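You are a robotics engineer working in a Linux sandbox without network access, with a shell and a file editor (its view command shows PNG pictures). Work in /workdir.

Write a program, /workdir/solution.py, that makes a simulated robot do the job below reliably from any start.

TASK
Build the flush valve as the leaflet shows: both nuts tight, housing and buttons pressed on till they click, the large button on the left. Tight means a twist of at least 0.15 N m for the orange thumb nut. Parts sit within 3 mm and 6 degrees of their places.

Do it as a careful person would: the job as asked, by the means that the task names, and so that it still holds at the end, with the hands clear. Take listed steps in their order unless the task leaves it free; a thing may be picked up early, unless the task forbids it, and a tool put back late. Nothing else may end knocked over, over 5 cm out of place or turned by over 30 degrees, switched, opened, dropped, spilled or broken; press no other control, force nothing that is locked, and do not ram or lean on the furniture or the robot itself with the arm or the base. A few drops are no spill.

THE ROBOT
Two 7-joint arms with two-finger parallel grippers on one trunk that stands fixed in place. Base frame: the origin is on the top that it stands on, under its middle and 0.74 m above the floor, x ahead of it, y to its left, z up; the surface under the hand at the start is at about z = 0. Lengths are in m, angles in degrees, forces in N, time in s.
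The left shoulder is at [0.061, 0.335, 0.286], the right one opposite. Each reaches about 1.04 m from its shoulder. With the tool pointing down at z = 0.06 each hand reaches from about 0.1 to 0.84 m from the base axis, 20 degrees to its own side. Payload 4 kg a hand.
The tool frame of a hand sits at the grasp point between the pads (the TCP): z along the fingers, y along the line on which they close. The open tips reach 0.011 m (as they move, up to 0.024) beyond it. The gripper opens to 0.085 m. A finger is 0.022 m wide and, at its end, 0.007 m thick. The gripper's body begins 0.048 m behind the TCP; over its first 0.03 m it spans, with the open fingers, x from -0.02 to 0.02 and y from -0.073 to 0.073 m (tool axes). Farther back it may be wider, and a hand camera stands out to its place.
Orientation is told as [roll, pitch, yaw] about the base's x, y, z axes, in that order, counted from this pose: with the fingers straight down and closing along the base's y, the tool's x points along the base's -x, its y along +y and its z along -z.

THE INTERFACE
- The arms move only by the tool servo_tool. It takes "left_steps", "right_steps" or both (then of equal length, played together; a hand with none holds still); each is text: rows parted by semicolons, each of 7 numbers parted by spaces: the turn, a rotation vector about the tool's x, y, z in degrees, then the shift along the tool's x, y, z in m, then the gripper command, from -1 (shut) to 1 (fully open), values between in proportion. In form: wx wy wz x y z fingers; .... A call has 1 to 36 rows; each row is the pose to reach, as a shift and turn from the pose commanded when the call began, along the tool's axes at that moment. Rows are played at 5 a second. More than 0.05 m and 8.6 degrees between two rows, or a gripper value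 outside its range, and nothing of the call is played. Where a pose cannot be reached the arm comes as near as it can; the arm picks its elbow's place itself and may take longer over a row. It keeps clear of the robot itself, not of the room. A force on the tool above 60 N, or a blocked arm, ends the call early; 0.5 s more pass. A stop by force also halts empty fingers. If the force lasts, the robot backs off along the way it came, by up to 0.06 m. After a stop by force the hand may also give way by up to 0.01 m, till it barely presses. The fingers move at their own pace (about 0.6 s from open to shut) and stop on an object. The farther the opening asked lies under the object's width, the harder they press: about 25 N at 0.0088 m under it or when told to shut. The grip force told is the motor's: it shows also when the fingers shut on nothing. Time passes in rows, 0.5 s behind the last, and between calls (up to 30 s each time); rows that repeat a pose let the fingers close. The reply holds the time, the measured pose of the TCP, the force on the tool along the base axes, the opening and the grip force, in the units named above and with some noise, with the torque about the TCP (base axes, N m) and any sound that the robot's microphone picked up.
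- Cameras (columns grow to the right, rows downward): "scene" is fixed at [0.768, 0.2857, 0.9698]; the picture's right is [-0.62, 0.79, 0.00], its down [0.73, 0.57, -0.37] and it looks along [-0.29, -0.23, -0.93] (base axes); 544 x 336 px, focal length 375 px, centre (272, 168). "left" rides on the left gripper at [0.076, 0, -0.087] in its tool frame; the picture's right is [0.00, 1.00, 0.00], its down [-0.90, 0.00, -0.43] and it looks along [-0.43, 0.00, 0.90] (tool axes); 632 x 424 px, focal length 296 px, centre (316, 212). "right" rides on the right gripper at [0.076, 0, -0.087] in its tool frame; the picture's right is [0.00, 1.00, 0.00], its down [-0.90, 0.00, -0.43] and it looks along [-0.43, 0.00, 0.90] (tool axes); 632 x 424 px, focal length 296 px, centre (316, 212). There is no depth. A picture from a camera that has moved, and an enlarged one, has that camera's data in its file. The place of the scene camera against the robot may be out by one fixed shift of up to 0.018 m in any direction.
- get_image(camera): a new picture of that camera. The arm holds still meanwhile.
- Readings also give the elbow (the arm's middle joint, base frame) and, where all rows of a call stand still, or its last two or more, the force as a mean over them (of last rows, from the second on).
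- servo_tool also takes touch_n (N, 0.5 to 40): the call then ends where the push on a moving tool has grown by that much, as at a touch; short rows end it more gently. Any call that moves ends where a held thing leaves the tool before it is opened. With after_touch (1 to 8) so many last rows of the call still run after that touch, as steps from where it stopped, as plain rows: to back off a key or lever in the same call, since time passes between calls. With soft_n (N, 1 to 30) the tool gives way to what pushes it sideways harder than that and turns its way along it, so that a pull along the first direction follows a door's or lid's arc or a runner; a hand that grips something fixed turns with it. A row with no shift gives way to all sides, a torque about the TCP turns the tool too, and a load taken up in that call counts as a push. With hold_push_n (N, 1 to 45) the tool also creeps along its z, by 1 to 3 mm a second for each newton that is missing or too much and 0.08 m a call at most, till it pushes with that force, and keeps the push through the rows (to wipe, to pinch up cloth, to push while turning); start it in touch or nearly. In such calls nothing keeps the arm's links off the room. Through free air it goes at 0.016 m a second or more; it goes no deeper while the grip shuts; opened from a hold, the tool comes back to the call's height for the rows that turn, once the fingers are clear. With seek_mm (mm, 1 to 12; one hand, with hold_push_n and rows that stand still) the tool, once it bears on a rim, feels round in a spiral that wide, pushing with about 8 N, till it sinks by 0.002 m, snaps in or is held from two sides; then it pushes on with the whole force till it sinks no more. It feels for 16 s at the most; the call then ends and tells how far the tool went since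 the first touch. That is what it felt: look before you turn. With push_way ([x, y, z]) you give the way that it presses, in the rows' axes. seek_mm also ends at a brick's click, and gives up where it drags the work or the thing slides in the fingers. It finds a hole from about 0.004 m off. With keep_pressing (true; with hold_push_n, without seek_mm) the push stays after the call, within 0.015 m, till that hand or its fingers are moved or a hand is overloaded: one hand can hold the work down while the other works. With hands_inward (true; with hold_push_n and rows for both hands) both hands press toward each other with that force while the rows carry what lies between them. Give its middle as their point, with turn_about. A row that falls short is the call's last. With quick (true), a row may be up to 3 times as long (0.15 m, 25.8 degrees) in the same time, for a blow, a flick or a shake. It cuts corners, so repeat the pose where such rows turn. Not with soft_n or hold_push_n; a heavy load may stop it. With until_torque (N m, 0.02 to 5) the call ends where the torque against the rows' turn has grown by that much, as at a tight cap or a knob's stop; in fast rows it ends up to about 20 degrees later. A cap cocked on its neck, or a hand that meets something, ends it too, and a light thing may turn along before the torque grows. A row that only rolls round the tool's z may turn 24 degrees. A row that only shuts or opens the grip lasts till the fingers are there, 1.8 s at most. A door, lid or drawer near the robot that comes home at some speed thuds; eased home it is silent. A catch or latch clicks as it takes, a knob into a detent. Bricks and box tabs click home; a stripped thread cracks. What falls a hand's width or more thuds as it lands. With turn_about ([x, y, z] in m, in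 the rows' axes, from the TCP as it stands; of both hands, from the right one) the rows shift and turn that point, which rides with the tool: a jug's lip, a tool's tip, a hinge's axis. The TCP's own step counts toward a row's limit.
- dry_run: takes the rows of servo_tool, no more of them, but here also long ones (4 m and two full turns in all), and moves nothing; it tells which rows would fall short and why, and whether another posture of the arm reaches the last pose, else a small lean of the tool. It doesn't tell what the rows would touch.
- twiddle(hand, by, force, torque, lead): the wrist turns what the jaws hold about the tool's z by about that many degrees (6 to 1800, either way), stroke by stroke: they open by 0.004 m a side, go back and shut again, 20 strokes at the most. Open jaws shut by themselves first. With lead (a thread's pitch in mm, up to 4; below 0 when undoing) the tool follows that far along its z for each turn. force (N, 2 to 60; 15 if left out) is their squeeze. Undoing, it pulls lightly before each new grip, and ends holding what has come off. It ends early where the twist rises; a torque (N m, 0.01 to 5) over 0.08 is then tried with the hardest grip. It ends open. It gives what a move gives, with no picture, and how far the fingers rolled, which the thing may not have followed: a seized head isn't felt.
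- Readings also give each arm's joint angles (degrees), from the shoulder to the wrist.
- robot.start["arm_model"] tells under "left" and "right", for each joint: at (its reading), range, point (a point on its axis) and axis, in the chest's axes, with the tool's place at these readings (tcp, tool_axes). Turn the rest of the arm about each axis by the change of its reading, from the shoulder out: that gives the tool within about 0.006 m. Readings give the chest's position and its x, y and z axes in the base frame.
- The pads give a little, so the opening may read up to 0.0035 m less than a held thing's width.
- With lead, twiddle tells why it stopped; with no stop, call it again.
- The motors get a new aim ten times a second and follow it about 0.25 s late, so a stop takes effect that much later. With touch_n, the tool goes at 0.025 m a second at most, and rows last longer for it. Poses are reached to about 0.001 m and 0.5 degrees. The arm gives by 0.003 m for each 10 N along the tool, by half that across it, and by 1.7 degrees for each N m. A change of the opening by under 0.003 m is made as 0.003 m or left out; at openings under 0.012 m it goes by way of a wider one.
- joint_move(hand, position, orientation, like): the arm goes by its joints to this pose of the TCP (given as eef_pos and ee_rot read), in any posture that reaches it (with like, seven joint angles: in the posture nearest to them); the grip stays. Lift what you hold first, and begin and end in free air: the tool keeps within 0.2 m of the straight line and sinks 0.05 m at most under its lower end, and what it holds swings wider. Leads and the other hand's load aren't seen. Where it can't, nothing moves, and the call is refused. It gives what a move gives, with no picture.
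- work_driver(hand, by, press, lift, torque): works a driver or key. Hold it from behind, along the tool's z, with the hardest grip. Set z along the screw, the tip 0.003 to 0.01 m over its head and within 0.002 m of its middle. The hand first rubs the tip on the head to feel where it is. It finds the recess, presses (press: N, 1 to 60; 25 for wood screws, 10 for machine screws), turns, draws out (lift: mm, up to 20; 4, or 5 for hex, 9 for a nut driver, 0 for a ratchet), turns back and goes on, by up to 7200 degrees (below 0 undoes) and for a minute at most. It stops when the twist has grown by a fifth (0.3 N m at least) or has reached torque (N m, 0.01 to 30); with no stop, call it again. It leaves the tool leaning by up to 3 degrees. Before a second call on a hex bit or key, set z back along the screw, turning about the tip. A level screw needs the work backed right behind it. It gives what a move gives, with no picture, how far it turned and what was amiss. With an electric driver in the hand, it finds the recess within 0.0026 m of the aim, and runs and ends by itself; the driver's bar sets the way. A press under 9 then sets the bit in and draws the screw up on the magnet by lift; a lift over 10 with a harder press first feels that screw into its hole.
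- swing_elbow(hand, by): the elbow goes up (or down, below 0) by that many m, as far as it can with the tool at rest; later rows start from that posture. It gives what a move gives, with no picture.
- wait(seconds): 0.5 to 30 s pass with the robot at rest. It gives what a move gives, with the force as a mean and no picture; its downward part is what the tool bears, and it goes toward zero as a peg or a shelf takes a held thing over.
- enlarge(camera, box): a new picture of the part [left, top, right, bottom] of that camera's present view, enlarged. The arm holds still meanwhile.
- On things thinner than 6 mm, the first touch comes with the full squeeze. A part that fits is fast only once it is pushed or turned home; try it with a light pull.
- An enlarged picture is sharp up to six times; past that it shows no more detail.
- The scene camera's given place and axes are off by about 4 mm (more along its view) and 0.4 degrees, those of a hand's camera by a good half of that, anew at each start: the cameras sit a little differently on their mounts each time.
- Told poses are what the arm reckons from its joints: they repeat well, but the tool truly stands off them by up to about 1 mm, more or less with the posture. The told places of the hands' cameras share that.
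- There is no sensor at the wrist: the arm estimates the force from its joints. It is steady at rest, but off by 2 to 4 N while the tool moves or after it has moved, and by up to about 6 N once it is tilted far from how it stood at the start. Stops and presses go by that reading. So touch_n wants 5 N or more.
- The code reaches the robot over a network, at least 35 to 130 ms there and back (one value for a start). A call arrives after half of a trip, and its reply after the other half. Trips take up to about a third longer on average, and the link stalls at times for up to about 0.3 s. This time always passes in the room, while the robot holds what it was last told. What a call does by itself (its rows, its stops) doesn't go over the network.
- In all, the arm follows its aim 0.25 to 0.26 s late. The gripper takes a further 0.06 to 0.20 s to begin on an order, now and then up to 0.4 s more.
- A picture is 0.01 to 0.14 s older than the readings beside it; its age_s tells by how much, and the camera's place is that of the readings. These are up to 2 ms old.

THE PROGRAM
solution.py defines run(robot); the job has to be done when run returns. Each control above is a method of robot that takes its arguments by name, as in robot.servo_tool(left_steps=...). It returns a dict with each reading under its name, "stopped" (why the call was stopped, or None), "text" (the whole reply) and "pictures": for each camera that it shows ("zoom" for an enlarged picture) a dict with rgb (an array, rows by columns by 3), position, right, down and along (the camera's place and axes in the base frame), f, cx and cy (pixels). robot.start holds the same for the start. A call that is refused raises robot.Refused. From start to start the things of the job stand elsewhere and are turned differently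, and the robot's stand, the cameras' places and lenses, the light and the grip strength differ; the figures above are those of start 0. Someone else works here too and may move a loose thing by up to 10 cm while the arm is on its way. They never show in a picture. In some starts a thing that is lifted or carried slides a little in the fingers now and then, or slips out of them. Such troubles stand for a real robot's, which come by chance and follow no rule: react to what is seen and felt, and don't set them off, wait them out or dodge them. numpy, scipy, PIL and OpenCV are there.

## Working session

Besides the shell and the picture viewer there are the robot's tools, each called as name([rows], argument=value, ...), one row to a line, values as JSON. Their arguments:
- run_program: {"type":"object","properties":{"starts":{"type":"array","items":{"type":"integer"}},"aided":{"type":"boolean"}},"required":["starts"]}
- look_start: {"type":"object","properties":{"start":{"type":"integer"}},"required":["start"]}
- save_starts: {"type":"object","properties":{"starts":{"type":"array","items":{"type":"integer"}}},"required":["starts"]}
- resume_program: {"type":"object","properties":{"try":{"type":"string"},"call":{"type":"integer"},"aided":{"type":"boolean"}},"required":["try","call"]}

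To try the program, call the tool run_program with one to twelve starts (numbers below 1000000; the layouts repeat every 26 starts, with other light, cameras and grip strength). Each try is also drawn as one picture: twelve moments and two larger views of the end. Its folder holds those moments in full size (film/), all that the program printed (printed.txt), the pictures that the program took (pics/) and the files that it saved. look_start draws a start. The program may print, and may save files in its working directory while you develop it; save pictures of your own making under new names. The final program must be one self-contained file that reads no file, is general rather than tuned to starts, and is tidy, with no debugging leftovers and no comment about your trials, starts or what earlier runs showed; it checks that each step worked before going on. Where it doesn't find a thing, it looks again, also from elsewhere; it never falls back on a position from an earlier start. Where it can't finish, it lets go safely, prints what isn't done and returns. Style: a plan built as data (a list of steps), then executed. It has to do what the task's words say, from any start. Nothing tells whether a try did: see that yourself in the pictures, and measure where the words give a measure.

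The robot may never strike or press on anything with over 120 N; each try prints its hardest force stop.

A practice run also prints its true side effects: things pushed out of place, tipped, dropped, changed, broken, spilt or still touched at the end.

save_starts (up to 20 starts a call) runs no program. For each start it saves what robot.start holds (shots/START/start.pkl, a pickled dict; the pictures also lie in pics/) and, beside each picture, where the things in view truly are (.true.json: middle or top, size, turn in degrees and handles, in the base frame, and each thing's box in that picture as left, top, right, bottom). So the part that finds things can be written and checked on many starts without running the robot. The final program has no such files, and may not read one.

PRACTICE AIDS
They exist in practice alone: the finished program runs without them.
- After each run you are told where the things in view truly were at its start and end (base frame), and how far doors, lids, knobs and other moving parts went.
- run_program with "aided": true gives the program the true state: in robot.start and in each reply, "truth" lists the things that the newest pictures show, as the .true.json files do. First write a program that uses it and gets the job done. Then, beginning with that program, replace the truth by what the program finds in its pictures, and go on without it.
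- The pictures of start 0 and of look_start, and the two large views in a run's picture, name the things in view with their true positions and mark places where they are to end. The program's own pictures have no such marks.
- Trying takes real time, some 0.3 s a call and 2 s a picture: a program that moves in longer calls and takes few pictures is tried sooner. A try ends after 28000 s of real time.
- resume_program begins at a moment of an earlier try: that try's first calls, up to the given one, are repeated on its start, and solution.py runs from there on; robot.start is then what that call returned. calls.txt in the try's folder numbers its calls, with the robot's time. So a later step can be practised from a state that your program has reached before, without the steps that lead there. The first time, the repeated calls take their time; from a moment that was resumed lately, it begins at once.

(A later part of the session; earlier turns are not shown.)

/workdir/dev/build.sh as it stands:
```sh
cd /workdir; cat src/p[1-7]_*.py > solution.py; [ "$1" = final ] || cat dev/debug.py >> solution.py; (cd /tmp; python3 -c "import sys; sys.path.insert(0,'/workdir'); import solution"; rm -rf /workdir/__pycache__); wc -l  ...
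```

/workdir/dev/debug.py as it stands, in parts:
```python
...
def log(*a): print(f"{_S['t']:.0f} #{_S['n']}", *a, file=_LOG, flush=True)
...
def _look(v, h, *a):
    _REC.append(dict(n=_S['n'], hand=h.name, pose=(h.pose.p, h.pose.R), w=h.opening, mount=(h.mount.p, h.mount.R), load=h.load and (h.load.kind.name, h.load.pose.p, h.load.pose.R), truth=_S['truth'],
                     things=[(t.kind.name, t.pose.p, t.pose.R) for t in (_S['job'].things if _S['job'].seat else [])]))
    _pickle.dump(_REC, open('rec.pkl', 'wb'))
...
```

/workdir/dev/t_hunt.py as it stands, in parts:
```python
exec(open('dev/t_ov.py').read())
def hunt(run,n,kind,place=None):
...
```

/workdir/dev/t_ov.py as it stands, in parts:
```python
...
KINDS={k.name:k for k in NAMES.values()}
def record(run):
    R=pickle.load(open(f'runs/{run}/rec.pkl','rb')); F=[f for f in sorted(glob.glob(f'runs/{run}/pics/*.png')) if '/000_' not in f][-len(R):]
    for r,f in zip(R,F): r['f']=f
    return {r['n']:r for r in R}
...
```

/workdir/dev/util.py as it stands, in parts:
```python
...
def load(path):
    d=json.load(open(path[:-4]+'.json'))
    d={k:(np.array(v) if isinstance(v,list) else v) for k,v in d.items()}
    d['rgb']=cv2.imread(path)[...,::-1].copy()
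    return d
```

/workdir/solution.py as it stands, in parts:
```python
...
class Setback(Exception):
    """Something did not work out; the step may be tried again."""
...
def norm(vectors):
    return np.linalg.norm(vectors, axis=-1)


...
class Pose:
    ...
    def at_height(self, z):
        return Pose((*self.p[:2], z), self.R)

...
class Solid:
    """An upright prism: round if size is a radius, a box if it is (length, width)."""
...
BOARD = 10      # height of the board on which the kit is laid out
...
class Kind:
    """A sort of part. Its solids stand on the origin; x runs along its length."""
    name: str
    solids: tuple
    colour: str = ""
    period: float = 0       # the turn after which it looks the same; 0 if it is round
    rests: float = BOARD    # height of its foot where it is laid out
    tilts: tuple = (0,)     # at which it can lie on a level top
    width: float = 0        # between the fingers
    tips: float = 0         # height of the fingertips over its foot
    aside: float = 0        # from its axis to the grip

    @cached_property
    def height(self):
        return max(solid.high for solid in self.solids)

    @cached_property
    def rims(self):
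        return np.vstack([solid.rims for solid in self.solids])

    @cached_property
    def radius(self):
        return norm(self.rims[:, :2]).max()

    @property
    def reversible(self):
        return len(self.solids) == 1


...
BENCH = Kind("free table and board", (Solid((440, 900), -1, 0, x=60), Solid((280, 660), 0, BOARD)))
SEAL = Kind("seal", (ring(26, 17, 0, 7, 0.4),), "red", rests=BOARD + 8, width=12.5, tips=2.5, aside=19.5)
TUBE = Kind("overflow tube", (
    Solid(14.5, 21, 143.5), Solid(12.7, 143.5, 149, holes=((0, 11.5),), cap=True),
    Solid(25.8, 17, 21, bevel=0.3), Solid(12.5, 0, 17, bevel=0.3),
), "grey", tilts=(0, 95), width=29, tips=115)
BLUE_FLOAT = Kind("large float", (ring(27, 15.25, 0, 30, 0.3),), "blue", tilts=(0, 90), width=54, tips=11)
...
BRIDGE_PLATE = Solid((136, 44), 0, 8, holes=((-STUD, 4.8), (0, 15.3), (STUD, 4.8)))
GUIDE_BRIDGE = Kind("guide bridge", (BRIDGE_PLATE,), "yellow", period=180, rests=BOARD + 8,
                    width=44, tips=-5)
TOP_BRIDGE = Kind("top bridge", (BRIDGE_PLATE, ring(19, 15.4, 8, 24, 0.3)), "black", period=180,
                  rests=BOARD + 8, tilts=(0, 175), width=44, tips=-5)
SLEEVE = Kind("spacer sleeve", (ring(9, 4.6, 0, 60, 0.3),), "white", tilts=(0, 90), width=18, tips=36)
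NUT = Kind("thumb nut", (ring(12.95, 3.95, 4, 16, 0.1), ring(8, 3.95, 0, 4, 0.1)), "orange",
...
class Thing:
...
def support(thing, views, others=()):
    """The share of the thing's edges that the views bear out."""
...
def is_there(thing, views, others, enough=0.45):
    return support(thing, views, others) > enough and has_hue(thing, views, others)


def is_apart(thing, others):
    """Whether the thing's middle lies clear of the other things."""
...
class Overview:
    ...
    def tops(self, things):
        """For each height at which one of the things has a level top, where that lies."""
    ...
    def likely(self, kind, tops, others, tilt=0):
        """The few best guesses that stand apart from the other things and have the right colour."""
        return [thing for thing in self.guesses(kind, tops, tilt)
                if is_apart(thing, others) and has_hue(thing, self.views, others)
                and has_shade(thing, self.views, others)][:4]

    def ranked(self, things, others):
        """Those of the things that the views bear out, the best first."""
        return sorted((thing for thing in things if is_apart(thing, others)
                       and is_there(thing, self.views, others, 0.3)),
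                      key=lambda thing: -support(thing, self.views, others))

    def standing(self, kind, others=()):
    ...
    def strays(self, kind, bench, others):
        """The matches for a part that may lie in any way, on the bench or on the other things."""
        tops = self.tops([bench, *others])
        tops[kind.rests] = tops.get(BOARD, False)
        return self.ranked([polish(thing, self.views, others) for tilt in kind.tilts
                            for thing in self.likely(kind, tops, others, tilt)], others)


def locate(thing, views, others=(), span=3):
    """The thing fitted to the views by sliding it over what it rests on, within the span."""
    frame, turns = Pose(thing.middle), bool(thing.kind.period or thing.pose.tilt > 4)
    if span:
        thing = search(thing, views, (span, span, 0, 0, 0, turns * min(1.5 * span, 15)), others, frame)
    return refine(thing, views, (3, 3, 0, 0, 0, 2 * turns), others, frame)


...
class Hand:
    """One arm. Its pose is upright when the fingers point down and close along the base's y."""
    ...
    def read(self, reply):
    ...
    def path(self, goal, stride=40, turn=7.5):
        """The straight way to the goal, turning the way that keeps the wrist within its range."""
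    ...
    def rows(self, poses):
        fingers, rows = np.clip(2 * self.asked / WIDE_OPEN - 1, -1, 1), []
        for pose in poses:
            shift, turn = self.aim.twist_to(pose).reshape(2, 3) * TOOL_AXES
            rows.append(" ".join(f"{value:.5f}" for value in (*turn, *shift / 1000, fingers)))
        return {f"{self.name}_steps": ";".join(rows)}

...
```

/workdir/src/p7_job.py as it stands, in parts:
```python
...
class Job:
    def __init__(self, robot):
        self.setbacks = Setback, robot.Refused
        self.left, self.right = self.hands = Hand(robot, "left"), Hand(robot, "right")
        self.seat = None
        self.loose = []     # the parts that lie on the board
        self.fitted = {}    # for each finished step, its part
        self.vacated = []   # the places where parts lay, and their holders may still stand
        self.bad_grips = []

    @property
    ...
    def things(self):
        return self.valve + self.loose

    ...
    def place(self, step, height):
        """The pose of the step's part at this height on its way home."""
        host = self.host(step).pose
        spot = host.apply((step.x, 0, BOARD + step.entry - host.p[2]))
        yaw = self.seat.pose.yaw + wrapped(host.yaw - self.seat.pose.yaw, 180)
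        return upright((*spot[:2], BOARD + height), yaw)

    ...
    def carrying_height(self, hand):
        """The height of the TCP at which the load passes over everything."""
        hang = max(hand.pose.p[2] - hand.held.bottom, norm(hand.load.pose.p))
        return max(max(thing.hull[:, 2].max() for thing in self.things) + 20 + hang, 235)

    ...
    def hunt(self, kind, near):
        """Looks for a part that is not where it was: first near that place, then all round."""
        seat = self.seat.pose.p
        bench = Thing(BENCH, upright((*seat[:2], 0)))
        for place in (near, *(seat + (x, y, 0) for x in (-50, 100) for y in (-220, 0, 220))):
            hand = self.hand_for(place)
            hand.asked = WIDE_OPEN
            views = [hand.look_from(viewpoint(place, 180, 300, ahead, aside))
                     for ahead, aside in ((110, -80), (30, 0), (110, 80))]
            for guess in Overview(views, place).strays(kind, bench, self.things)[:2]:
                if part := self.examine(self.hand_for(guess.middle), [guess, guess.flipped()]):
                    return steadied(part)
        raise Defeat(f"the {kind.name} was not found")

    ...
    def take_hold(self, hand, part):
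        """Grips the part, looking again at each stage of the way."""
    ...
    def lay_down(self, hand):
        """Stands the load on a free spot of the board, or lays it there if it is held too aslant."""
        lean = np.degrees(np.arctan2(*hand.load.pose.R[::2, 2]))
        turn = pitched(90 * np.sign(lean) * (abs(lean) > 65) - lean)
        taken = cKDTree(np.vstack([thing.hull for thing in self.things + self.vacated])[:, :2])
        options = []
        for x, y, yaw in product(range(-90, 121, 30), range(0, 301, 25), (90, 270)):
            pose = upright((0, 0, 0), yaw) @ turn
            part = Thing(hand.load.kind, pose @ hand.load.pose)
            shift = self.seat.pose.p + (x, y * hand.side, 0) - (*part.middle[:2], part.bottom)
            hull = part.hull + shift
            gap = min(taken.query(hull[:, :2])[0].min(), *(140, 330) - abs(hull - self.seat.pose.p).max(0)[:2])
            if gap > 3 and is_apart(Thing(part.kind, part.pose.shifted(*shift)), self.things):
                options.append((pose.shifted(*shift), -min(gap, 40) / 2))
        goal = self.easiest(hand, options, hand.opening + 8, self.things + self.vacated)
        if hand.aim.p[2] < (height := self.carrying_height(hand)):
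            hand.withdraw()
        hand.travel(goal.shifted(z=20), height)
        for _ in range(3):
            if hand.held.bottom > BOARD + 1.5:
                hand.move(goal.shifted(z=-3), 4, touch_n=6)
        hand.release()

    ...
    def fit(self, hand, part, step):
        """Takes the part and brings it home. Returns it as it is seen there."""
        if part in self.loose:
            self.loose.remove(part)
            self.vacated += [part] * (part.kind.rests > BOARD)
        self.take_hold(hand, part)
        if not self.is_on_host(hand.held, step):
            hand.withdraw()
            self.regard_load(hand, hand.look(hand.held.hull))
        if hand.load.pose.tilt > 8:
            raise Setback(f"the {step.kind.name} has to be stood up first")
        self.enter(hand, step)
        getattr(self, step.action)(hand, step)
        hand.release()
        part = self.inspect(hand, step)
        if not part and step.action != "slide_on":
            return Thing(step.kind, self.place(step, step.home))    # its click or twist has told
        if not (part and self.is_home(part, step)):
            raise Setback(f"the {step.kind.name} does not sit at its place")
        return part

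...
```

View /tmp/a.png

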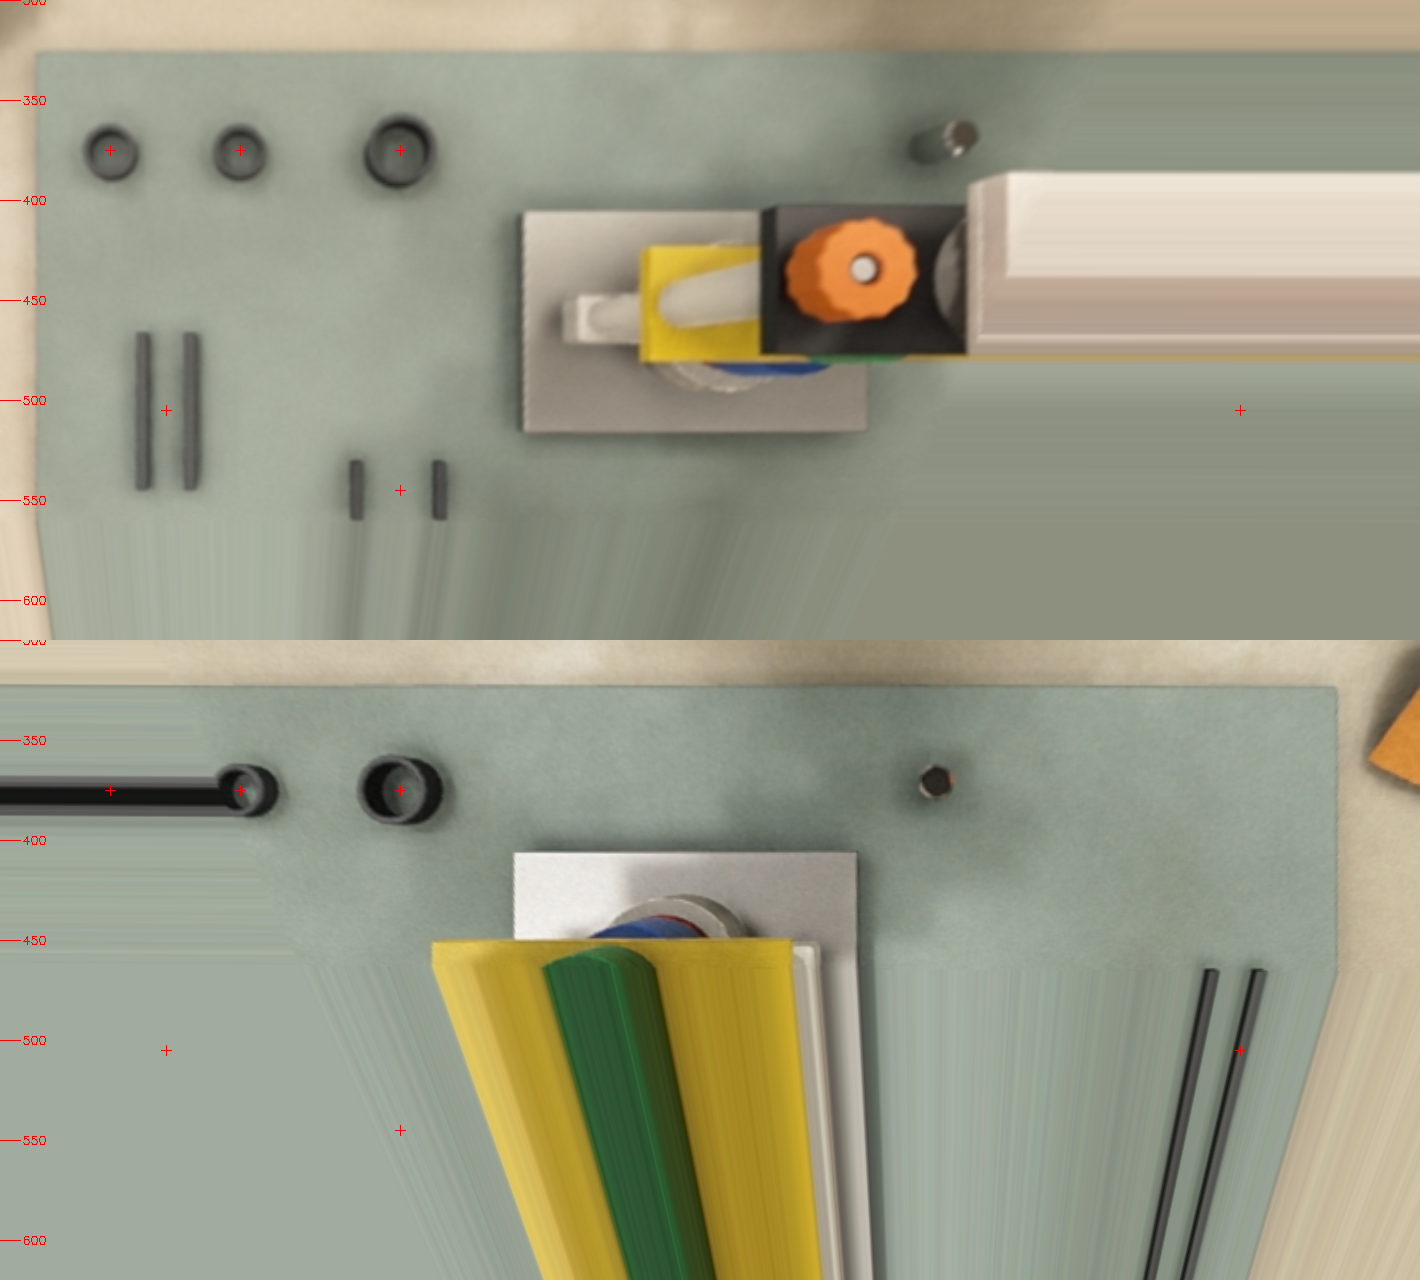

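```bash
cd /workdir; cat > dev/sub.py <<'EOF'
def sub(f,*pairs):
    p=f if '/' in f else [x for x in __import__('glob').glob(f'/workdir/src/{f}*.py')][0]
    s=open(p).read()
    for a,b in pairs:
        assert a in s,(f,a)
        s=s.replace(a,b)
    open(p,'w').write(s)
EOF
python3 - <<'EOF'
import sys; sys.path.insert(0,'dev')
from sub import sub
sub('p2',
("    tilts: tuple = (0,) ","    holder: Solid = None    # in or on which it is laid out\n    tilts: tuple = (0,) "),
('"red", rests=BOARD + 8, width=12.5, tips=2.5, aside=19.5)','"red", rests=BOARD + 8, holder=Solid(26, 0, 8),\n            width=12.5, tips=2.5, aside=19.5)'),
('"grey", tilts=(0, 95)','"grey", holder=Solid(17.5, 0, 15), tilts=(0, 95)'),
('''GUIDE_BRIDGE = Kind(''','''RAILS = Solid((80, 30), 0, 8)
GUIDE_BRIDGE = Kind('''),
('''rests=BOARD + 8,
                    width=44''','''rests=BOARD + 8,
                    holder=RAILS, width=44'''),
("rests=BOARD + 8, tilts=(0, 175)","rests=BOARD + 8, holder=RAILS, tilts=(0, 175)"),
('"white", tilts=(0, 90), width=18','"white", holder=Solid(13.5, 0, 14),\n              tilts=(0, 90), width=18'))
sub('p4',('''        tops = self.tops([bench, *others])
        tops[kind.rests] = tops.get(BOARD, False)
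        return self.ranked([locate(thing, self.views, others) for tilt in kind.tilts
                            for thing in self.likely(kind, tops, others, tilt)], others)
''','''        tops = self.tops([bench, *others])
        return self.ranked([locate(thing, self.views, others) for tilt in kind.tilts
                            for thing in self.likely(kind, tops, others, tilt)], others)
'''),
('''        """Those of the things that the views bear out, the best first."""
        return sorted((thing for thing in things if is_apart(thing, others)
                       and is_there(thing, self.views, others, 0.3)),
                      key=lambda thing: -support(thing, self.views, others))
''','''        """Those of the things that the views bear out: the best first, and none twice."""
        ranked = []
        for thing in sorted(things, key=lambda thing: 0.1 * (thing.bottom > 2 * BOARD)
                            - support(thing, self.views, others)):
            if is_apart(thing, [*others, *ranked]) and is_there(thing, self.views, others, 0.3):
                ranked.append(thing)
        return ranked
'''))
sub('p7',
("        self.vacated = []   # the places where parts lay, and their holders may still stand\n        self.bad_grips = []\n","        self.holders = []   # those from which the parts have been taken\n        self.bad_grips = []\n"),
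("return self.valve + self.loose","return self.valve + self.loose + self.holders"),
("self.things + self.vacated","self.things"),
("            self.vacated += [part] * (part.kind.rests > BOARD)\n","""            if part.kind.holder:
                self.holders.append(Thing(Kind("holder", (part.kind.holder,)), part.pose.at_height(BOARD)))
"""),
("        self.take_hold(hand, part)\n","        self.take_hold(hand, part)\n"),
("strays(kind, bench, self.things)[:2]","strays(kind, bench, self.things)[:3]"))
sub('dev/debug.py',("things=[(t.kind.name, t.pose.p, t.pose.R) for","things=[(t.kind.name if t.kind.name != 'holder' else next(k.name for k in (SEAL, TUBE, GUIDE_BRIDGE, SLEEVE) if k.holder is t.kind.solids[0]) + '/h', t.pose.p, t.pose.R) for"))
sub('dev/t_ov.py',("def record(run):","KINDS.update({k.name+'/h':Kind('holder',(k.holder,)) for k in list(KINDS.values()) if k.holder})\ndef record(run):"))
EOF
grep -n "holders.append" -B6 -A6 src/p7_job.py
cat > dev/inject.py <<'EOF'

# ---- practice harness: opens the fingers mid-carry to exercise the recovery
_rng = np.random.default_rng()
_play, _line_up, _carry = Hand.play, Job.line_up, Job.carry_out
def _carry_out(j, step):
    _S['drop'] = _rng.random() < 0.55; _carry(j, step)
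def _lu(j, h, step):
    if _S['drop']:
        _S['drop'] = False; _S['left'] = _rng.uniform(30, 200 + norm((h.pose.p - j.place(step, 0).p)[:2]))
    try: _line_up(j, h, step)
    finally: _S['left'] = None
def _pl(h, poses, **o):
    if _S.get('left') is not None and h.load and not o:
        at = h.aim.p
        for k, p in enumerate(poses):
            _S['left'] -= norm(p.p - at); at = p.p
            if _S['left'] < 0:
                _S['left'] = None; key = f'{h.name}_steps'; k = max(k - 1, 0)
                first = h.rows(poses[:k])[key]; h.asked = min(h.opening + 14, 85); poses = poses[:k + 3]
                r = h.robot.servo_tool(**{key: ';'.join(filter(None, (first, h.rows(poses[k:])[key])))})
                h.read(r); h.aim = poses[-1] if not r['stopped'] else h.pose
                log('DROP', h.load.kind.name, h.pose.p); h.load = None
                raise Setback('dropped for practice')
    return _play(h, poses, **o)
Hand.play, Job.line_up, Job.carry_out = _pl, _lu, _carry_out
EOF
sh dev/build.sh; cat dev/inject.py >> solution.py
```

```text
333-
334-    def fit(self, hand, part, step):
335-        """Takes the part and brings it home. Returns it as it is seen there."""
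336-        if part in self.loose:
337-            self.loose.remove(part)
338-            if part.kind.holder:
339:                self.holders.append(Thing(Kind("holder", (part.kind.holder,)), part.pose.at_height(BOARD)))
340-        self.take_hold(hand, part)
341-        if not self.is_on_host(hand.held, step):
342-            hand.withdraw()
343-            self.regard_load(hand, hand.look(hand.held.hull))
344-        if hand.load.pose.tilt > 8:
345-            raise Setback(f"the {step.kind.name} has to be stood up first")
1434 solution.py
```

run_program(starts=[57,58,60,61,62,63], aided=true)

```text
start 57: the program ran to its end; ended at 609 s after 394 calls; force stops 0; side effects: none; picture: runs/027_start57/film.png
truly, at the start (base frame, m): red valve seal middle [0.545, -0.18, 0.022], turned 90.0 degrees; grey overflow tube middle [0.375, -0.18, 0.085], turned 90.0 degrees; large blue float middle [0.46, -0.18, 0.025], turned 90.0 degrees; small green float middle [0.55, 0.105, 0.022], turned 90.0 degrees; yellow guide bridge middle [0.505, -0.297, 0.022], turned 180.0 degrees; black top bridge middle [0.505, 0.24, 0.03], turned 180.0 degrees; white spacer sleeve middle [0.375, -0.26, 0.04], turned 90.0 degrees; white spacer sleeve middle [0.375, -0.325, 0.04], turned 90.0 degrees; orange thumb nut middle [0.475, 0.1, 0.018], turned 90.0 degrees; orange thumb nut middle [0.475, 0.162, 0.018], turned 90.0 degrees; white button housing middle [0.38, 0.115, 0.024], turned 90.0 degrees; large chrome button middle [0.375, 0.193, 0.021], turned 90.0 degrees; small chrome button middle [0.375, 0.251, 0.021], turned 90.0 degrees; valve seat middle [0.46, -0.035, 0.099], turned 90.0 degrees; valve leaflet middle [0.178, 0.056, 0.133], turned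 94.0 degrees; flush valve kit board middle [0.46, -0.035, 0.012], turned 90.0 degrees
truly, at the end (base frame, m): red valve seal middle [0.46, -0.035, 0.054], turned 150.0 degrees; grey overflow tube middle [0.461, -0.034, 0.114], turned 123.0 degrees; large blue float middle [0.461, -0.033, 0.076], turned 67.0 degrees; small green float middle [0.55, 0.105, 0.022], turned 90.0 degrees; yellow guide bridge middle [0.378, -0.124, 0.014], turned 132.0 degrees; black top bridge middle [0.505, 0.24, 0.03], turned 180.0 degrees; white spacer sleeve middle [0.375, -0.26, 0.04], turned 90.0 degrees; white spacer sleeve middle [0.375, -0.325, 0.04], turned 90.0 degrees; orange thumb nut middle [0.475, 0.1, 0.018], turned 90.0 degrees; orange thumb nut middle [0.475, 0.162, 0.018], turned 90.0 degrees; white button housing middle [0.38, 0.115, 0.024], turned 90.0 degrees; large chrome button middle [0.375, 0.193, 0.021], turned 90.0 degrees; small chrome button middle [0.375, 0.251, 0.021], turned 90.0 degrees; orange towel middle [0.258, 0.419, 0.023], its own corners [[0.282, 0.464, 0.003], [0.149, 0.535, 0.011], [0.145, 0.469, 0.025], [0.395, 0.408, 0.003]], 26% lying open; teal work t-shirt middle [0.239, -0.494, 0.046], its own corners (two of the hem, then the upper outer ends) [[0.196, -0.592, 0.002], [0.214, -0.56, 0.001], [0.279, -0.59, 0.031], [0.264, -0.59, 0.004]], the middle of its top edge [0.261, -0.435, 0.079], 12% lying open; bathroom cleaner spray middle [0.387, -0.772, 0.25], turned -8.0 degrees
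Trying again: dropped for practice.
Trying again: dropped for practice.
Trying again: dropped for practice.
Trying again: dropped for practice.
Trying again: the fingers met something at the guide bridge.
Trying again: the fingers did not close on the guide bridge.
Trying again: the fingers met something at the guide bridge.
Trying again: the fingers met something at the guide bridge.
Trying again: the fingers met something at the guide bridge.
Trying again: the fingers met something at the guide bridge.
Trying again: the fingers met something at the guide bridge.
Trying again: the fingers met something at the guide bridge.
Trying again: the fingers met something at the guide bridge.
Stopped: the guide bridge could not be fitted. Not fitted: guide bridge, spacer sleeve, spacer sleeve, small float, top bridge, thumb nut, thumb nut, button housing, large button, small button.

start 58: the program ran to its end; ended at 641 s after 405 calls; force stops 0; side effects: fv half on the floor; picture: runs/027_start58/film.png
truly, at the start (base frame, m): red valve seal middle [0.545, -0.18, 0.022], turned 90.0 degrees; grey overflow tube middle [0.375, -0.18, 0.085], turned 90.0 degrees; large blue float middle [0.46, -0.18, 0.025], turned 90.0 degrees; small green float middle [0.55, 0.105, 0.022], turned 90.0 degrees; yellow guide bridge middle [0.505, -0.297, 0.022], turned 180.0 degrees; black top bridge middle [0.505, 0.24, 0.03], turned 180.0 degrees; white spacer sleeve middle [0.375, -0.26, 0.04], turned 90.0 degrees; white spacer sleeve middle [0.375, -0.325, 0.04], turned 90.0 degrees; orange thumb nut middle [0.475, 0.1, 0.018], turned 90.0 degrees; orange thumb nut middle [0.475, 0.162, 0.018], turned 90.0 degrees; white button housing middle [0.38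, 0.115, 0.024], turned 90.0 degrees; large chrome button middle [0.375, 0.193, 0.021], turned 90.0 degrees; small chrome button middle [0.375, 0.251, 0.021], turned 90.0 degrees; valve seat middle [0.46, -0.035, 0.099], turned 90.0 degrees; valve leaflet middle [0.174, 0.035, 0.133], turned 90.0 degrees; flush valve kit board middle [0.46, -0.035, 0.012], turned 90.0 degrees
truly, at the end (base frame, m): red valve seal middle [0.46, -0.035, 0.054], turned 44.0 degrees; grey overflow tube middle [0.46, -0.034, 0.114], turned 45.0 degrees; large blue float middle [0.46, -0.035, 0.076], turned 101.0 degrees; yellow guide bridge middle [0.46, -0.035, 0.102], turned -89.0 degrees; black top bridge middle [0.505, 0.24, 0.03], turned 180.0 degrees; white spacer sleeve middle [0.46, -0.092, 0.136], turned 37.0 degrees; white spacer sleeve middle [0.459, 0.021, 0.136], turned 144.0 degrees; orange thumb nut middle [0.475, 0.1, 0.018], turned 90.0 degrees; orange thumb nut middle [0.475, 0.162, 0.018], turned 90.0 degrees; white button housing middle [0.38, 0.115, 0.024], turned 90.0 degrees; large chrome button middle [0.375, 0.193, 0.021], turned 90.0 degrees; small chrome button middle [0.375, 0.251, 0.021], turned 90.0 degrees; orange towel middle [0.258, 0.419, 0.023], its own corners [[0.282, 0.464, 0.003], [0.149, 0.535, 0.011], [0.145, 0.469, 0.025], [0.395, 0.408, 0.003]], 26% lying open; teal work t-shirt middle [0.239, -0.494, 0.046], its own corners (two of the hem, then the upper outer ends) [[0.196, -0.592, 0.002], [0.214, -0.56, 0.001], [0.279, -0.59, 0.031], [0.264, -0.59, 0.004]], the middle of its top edge [0.261, -0.435, 0.079], 12% lying open; bathroom cleaner spray middle [0.387, -0.772, 0.25], turned -8.0 degrees; sanitiser spray middle [0.258, -0.781,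 0.25], turned -5.0 degrees
Trying again: dropped for practice.
Trying again: dropped for practice.
Trying again: dropped for practice.
Trying again: the spacer sleeve has to be stood up first.
Trying again: the spacer sleeve has to be stood up first.
Trying again: dropped for practice.
Stopped: the small float was not found. Not fitted: small float, top bridge, thumb nut, thumb nut, button housing, large button, small button.

start 60: the program ran to its end; ended at 853 s after 516 calls; force stops 0; side effects: none; picture: runs/027_start60/film.png
truly, at the start (base frame, m): red valve seal middle [0.545, -0.18, 0.022], turned 90.0 degrees; grey overflow tube middle [0.375, -0.18, 0.085], turned 90.0 degrees; large blue float middle [0.46, -0.18, 0.025], turned 90.0 degrees; small green float middle [0.55, 0.105, 0.022], turned 90.0 degrees; yellow guide bridge middle [0.505, -0.297, 0.022], turned 180.0 degrees; black top bridge middle [0.505, 0.24, 0.03], turned -180.0 degrees; white spacer sleeve middle [0.375, -0.26, 0.04], turned 90.0 degrees; white spacer sleeve middle [0.375, -0.325, 0.04], turned 90.0 degrees; orange thumb nut middle [0.475, 0.1, 0.018], turned 90.0 degrees; orange thumb nut middle [0.475, 0.162, 0.018], turned 90.0 degrees; white button housing middle [0.38, 0.115, 0.024], turned 90.0 degrees; large chrome button middle [0.375, 0.193, 0.021], turned 90.0 degrees; small chrome button middle [0.375, 0.251, 0.021], turned 90.0 degrees; valve seat middle [0.46, -0.035, 0.099], turned 90.0 degrees; valve leaflet middle [0.189, -0.071, 0.133], turned 90.0 degrees; flush valve kit board middle [0.46, -0.035, 0.012], turned 90.0 degrees
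truly, at the end (base frame, m): red valve seal middle [0.46, -0.035, 0.054], turned 43.0 degrees; grey overflow tube middle [0.46, -0.035, 0.114], turned -30.0 degrees; large blue float middle [0.461, -0.035, 0.076], turned 90.0 degrees; small green float middle [0.55, 0.105, 0.022], turned 90.0 degrees; yellow guide bridge middle [0.46, -0.035, 0.102], turned -90.0 degrees; black top bridge middle [0.505, 0.24, 0.03], turned -180.0 degrees; white spacer sleeve middle [0.46, -0.09, 0.136], turned 52.0 degrees; white spacer sleeve middle [0.39, -0.324, 0.042], turned 83.0 degrees; orange thumb nut middle [0.475, 0.1, 0.018], turned 90.0 degrees; orange thumb nut middle [0.475, 0.162, 0.018], turned 90.0 degrees; white button housing middle [0.38, 0.115, 0.024], turned 90.0 degrees; large chrome button middle [0.375, 0.193, 0.021], turned 90.0 degrees; small chrome button middle [0.375, 0.251, 0.021], turned 90.0 degrees; orange towel middle [0.258, 0.42, 0.023], its own corners [[0.282, 0.464, 0.003], [0.149, 0.535, 0.011], [0.145, 0.469, 0.025], [0.395, 0.408, 0.003]], 26% lying open; teal work t-shirt middle [0.239, -0.494, 0.046], its own corners (two of the hem, then the upper outer ends) [[0.196, -0.592, 0.002], [0.215, -0.56, 0.001], [0.279, -0.59, 0.031], [0.264, -0.59, 0.004]], the middle of its top edge [0.261, -0.435, 0.079], 12% lying open; bathroom cleaner spray middle [0.387, -0.772, 0.25], turned -8.0 degrees
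Trying again: dropped for practice.
Trying again: dropped for practice.
Trying again: the overflow tube is not where it was.
Trying again: the overflow tube has to be stood up first.
Trying again: the overflow tube has to be stood up first.
Trying again: dropped for practice.
Trying again: the spacer sleeve has to be stood up first.
Trying again: the spacer sleeve has to be stood up first.
Trying again: dropped for practice.
Trying again: the spacer sleeve is not where it was.
Stopped: the spacer sleeve was not found. Not fitted: spacer sleeve, small float, top bridge, thumb nut, thumb nut, button housing, large button, small button.

start 61: the program ran to its end; ended at 593 s after 360 calls; force stops 0; side effects: none; picture: runs/027_start61/film.png
truly, at the start (base frame, m): red valve seal middle [0.545, -0.08, 0.022], turned 90.0 degrees; grey overflow tube middle [0.375, -0.08, 0.085], turned 90.0 degrees; large blue float middle [0.46, -0.08, 0.025], turned 90.0 degrees; small green float middle [0.55, 0.205, 0.022], turned 90.0 degrees; yellow guide bridge middle [0.505, -0.197, 0.022], turned 180.0 degrees; black top bridge middle [0.505, 0.34, 0.03], turned -180.0 degrees; white spacer sleeve middle [0.375, -0.16, 0.04], turned 90.0 degrees; white spacer sleeve middle [0.375, -0.225, 0.04], turned 90.0 degrees; orange thumb nut middle [0.475, 0.2, 0.018], turned 90.0 degrees; orange thumb nut middle [0.475, 0.262, 0.018], turned 90.0 degrees; white button housing middle [0.38, 0.215, 0.024], turned 90.0 degrees; large chrome button middle [0.375, 0.293, 0.021], turned 90.0 degrees; small chrome button middle [0.375, 0.351, 0.021], turned 90.0 degrees; valve seat middle [0.46, 0.065, 0.099], turned 90.0 degrees; flush valve kit board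 middle [0.46, 0.065, 0.012], turned 90.0 degrees; orange towel middle [0.258, 0.52, 0.023], its own corners [[0.282, 0.564, 0.003], [0.149, 0.635, 0.011], [0.145, 0.569, 0.025], [0.395, 0.508, 0.003]], 26% lying open
truly, at the end (base frame, m): red valve seal middle [0.46, 0.064, 0.054], turned 60.0 degrees; grey overflow tube middle [0.551, -0.085, 0.033], turned 180.0 degrees; large blue float middle [0.46, -0.08, 0.025], turned 90.0 degrees; small green float middle [0.55, 0.205, 0.022], turned 90.0 degrees; yellow guide bridge middle [0.505, -0.197, 0.022], turned 180.0 degrees; black top bridge middle [0.505, 0.34, 0.03], turned 180.0 degrees; white spacer sleeve middle [0.375, -0.16, 0.04], turned 90.0 degrees; white spacer sleeve middle [0.375, -0.225, 0.04], turned 90.0 degrees; orange thumb nut middle [0.475, 0.2, 0.018], turned 90.0 degrees; orange thumb nut middle [0.475, 0.262, 0.018], turned 90.0 degrees; white button housing middle [0.38, 0.215, 0.024], turned 90.0 degrees; large chrome button middle [0.375, 0.293, 0.021], turned 90.0 degrees; small chrome button middle [0.375, 0.351, 0.021], turned 90.0 degrees; bathroom cleaner spray middle [0.387, -0.672, 0.25], turned -8.0 degrees; sanitiser spray middle [0.258, -0.681, 0.25], turned -5.0 degrees; teal work t-shirt middle [0.239, -0.394, 0.046], its own corners (two of the hem, then the upper outer ends) [[0.196, -0.492, 0.002], [0.215, -0.46, 0.001], [0.279, -0.49, 0.031], [0.264, -0.49, 0.004]], the middle of its top edge [0.261, -0.335, 0.079], 12% lying open
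Trying again: dropped for practice.
Trying again: the overflow tube has to be stood up first.
Trying again: the overflow tube has to be stood up first.
Trying again: the overflow tube has to be stood up first.
Trying again: the overflow tube has to be stood up first.
Trying again: the overflow tube has to be stood up first.
Trying again: the overflow tube has to be stood up first.
Trying again: the overflow tube has to be stood up first.
Trying again: the overflow tube has to be stood up first.
Trying again: the overflow tube has to be stood up first.
Stopped: the overflow tube could not be fitted. Not fitted: overflow tube, large float, guide bridge, spacer sleeve, spacer sleeve, small float, top bridge, thumb nut, thumb nut, button housing, large button, small button.

start 62: the program ran to its end; ended at 1739 s after 629 calls; force stops 0; side effects: none; picture: runs/027_start62/film.png
truly, at the start (base frame, m): red valve seal middle [0.545, -0.13, 0.022], turned 90.0 degrees; grey overflow tube middle [0.375, -0.13, 0.085], turned 90.0 degrees; large blue float middle [0.46, -0.13, 0.025], turned 90.0 degrees; small green float middle [0.55, 0.155, 0.022], turned 90.0 degrees; yellow guide bridge middle [0.505, -0.247, 0.022], turned 180.0 degrees; black top bridge middle [0.505, 0.29, 0.03], turned 180.0 degrees; white spacer sleeve middle [0.375, -0.21, 0.04], turned 90.0 degrees; white spacer sleeve middle [0.375, -0.275, 0.04], turned 90.0 degrees; orange thumb nut middle [0.475, 0.15, 0.018], turned 90.0 degrees; orange thumb nut middle [0.475, 0.212, 0.018], turned 90.0 degrees; white button housing middle [0.38, 0.165, 0.024], turned 90.0 degrees; large chrome button middle [0.375, 0.243, 0.021], turned 90.0 degrees; small chrome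 button middle [0.375, 0.301, 0.021], turned 90.0 degrees; valve seat middle [0.46, 0.015, 0.099], turned 90.0 degrees; flush valve kit board middle [0.46, 0.015, 0.012], turned 90.0 degrees; valve leaflet middle [0.171, -0.02, 0.133], turned 87.0 degrees
truly, at the end (base frame, m): red valve seal middle [0.462, 0.016, 0.054], turned 30.0 degrees; grey overflow tube middle [0.462, 0.015, 0.114], turned 114.0 degrees; large blue float middle [0.463, 0.015, 0.076], turned 90.0 degrees; small green float middle [0.462, 0.016, 0.118], turned 72.0 degrees; yellow guide bridge middle [0.463, 0.016, 0.102], turned -90.0 degrees; black top bridge middle [0.463, 0.015, 0.178], turned -90.0 degrees; white spacer sleeve middle [0.462, -0.041, 0.136], turned 145.0 degrees; white spacer sleeve middle [0.462, 0.071, 0.136], turned 150.0 degrees; orange thumb nut middle [0.462, 0.071, 0.182], turned -130.0 degrees; orange thumb nut middle [0.462, -0.041, 0.182], turned -84.0 degrees; white button housing middle [0.463, 0.015, 0.189], turned 78.0 degrees; large chrome button middle [0.376, 0.243, 0.021], turned 90.0 degrees; small chrome button middle [0.376, 0.301, 0.021], turned 90.0 degrees; bathroom cleaner spray middle [0.387, -0.722, 0.25], turned -8.0 degrees; teal work t-shirt middle [0.239, -0.444, 0.046], its own corners (two of the hem, then the upper outer ends) [[0.196, -0.542, 0.002], [0.214, -0.51, 0.001], [0.279, -0.54, 0.031], [0.264, -0.54, 0.004]], the middle of its top edge [0.26, -0.385, 0.079], 12% lying open; orange towel middle [0.258, 0.469, 0.023], its own corners [[0.282, 0.514, 0.003], [0.149, 0.585, 0.011], [0.145, 0.519, 0.025], [0.395, 0.458, 0.003]], 26% lying open
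Trying again: dropped for practice.
Trying again: dropped for practice.
Trying again: dropped for practice.
Trying again: dropped for practice.
Trying again: the spacer sleeve has to be stood up first.
Trying again: dropped for practice.
Trying again: the button housing does not click.
Trying again: the button housing does not click.
Trying again: the button housing does not click.
Trying again: the button housing does not click.
Trying again: the button housing does not click.
Trying again: the button housing does not click.
Trying again: the button housing does not click.
Trying again: the button housing does not click.
Trying again: the button housing does not click.
Trying again: the button housing does not click.
Stopped: the button housing could not be fitted. Not fitted: button housing, large button, small button.

start 63: the program ran to its end; ended at 729 s after 457 calls; force stops 0; side effects: none; picture: runs/027_start63/film.png
truly, at the start (base frame, m): red valve seal middle [0.545, -0.18, 0.022], turned 90.0 degrees; grey overflow tube middle [0.375, -0.18, 0.085], turned 90.0 degrees; large blue float middle [0.46, -0.18, 0.025], turned 90.0 degrees; small green float middle [0.55, 0.105, 0.022], turned 90.0 degrees; yellow guide bridge middle [0.505, -0.297, 0.022], turned 180.0 degrees; black top bridge middle [0.505, 0.24, 0.03], turned 180.0 degrees; white spacer sleeve middle [0.375, -0.26, 0.04], turned 90.0 degrees; white spacer sleeve middle [0.375, -0.325, 0.04], turned 90.0 degrees; orange thumb nut middle [0.475, 0.1, 0.018], turned 90.0 degrees; orange thumb nut middle [0.475, 0.162, 0.018], turned 90.0 degrees; white button housing middle [0.38, 0.115, 0.024], turned 90.0 degrees; large chrome button middle [0.375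, 0.193, 0.021], turned 90.0 degrees; small chrome button middle [0.375, 0.251, 0.021], turned 90.0 degrees; valve seat middle [0.46, -0.035, 0.099], turned 90.0 degrees; flush valve kit board middle [0.46, -0.035, 0.012], turned 90.0 degrees; valve leaflet middle [0.196, -0.011, 0.133], turned 89.0 degrees
truly, at the end (base frame, m): red valve seal middle [0.46, -0.035, 0.054], turned 51.0 degrees; grey overflow tube middle [0.461, -0.035, 0.114], turned 45.0 degrees; large blue float middle [0.461, -0.035, 0.076], turned 90.0 degrees; small green float middle [0.458, 0.02, 0.118], turned 101.0 degrees; yellow guide bridge middle [0.46, -0.035, 0.102], turned 89.0 degrees; black top bridge middle [0.505, 0.24, 0.03], turned 180.0 degrees; white spacer sleeve middle [0.46, -0.091, 0.136], turned 6.0 degrees; white spacer sleeve middle [0.46, 0.02, 0.136], turned 64.0 degrees; orange thumb nut middle [0.475, 0.1, 0.018], turned 90.0 degrees; orange thumb nut middle [0.475, 0.162, 0.018], turned 90.0 degrees; white button housing middle [0.38, 0.115, 0.024], turned 90.0 degrees; large chrome button middle [0.375, 0.193, 0.021], turned 90.0 degrees; small chrome button middle [0.375, 0.251, 0.021], turned 90.0 degrees; orange towel middle [0.258, 0.419, 0.023], its own corners [[0.282, 0.464, 0.003], [0.149, 0.535, 0.011], [0.145, 0.469, 0.025], [0.395, 0.408, 0.003]], 26% lying open; teal work t-shirt middle [0.239, -0.494, 0.046], its own corners (two of the hem, then the upper outer ends) [[0.196, -0.592, 0.002], [0.214, -0.56, 0.001], [0.279, -0.59, 0.031], [0.264, -0.59, 0.004]], the middle of its top edge [0.261, -0.435, 0.079], 12% lying open; bathroom cleaner spray middle [0.387, -0.772, 0.25], turned -8.0 degrees
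Trying again: dropped for practice.
Trying again: dropped for practice.
Trying again: the spacer sleeve has to be stood up first.
Trying again: dropped for practice.
Trying again: the spacer sleeve has to be stood up first.
Trying again: the spacer sleeve has to be stood up first.
Trying again: the small float is not where it was.
Trying again: dropped for practice.
Stopped: the small float was not found. Not fitted: small float, top bridge, thumb nut, thumb nut, button housing, large button, small button.
```

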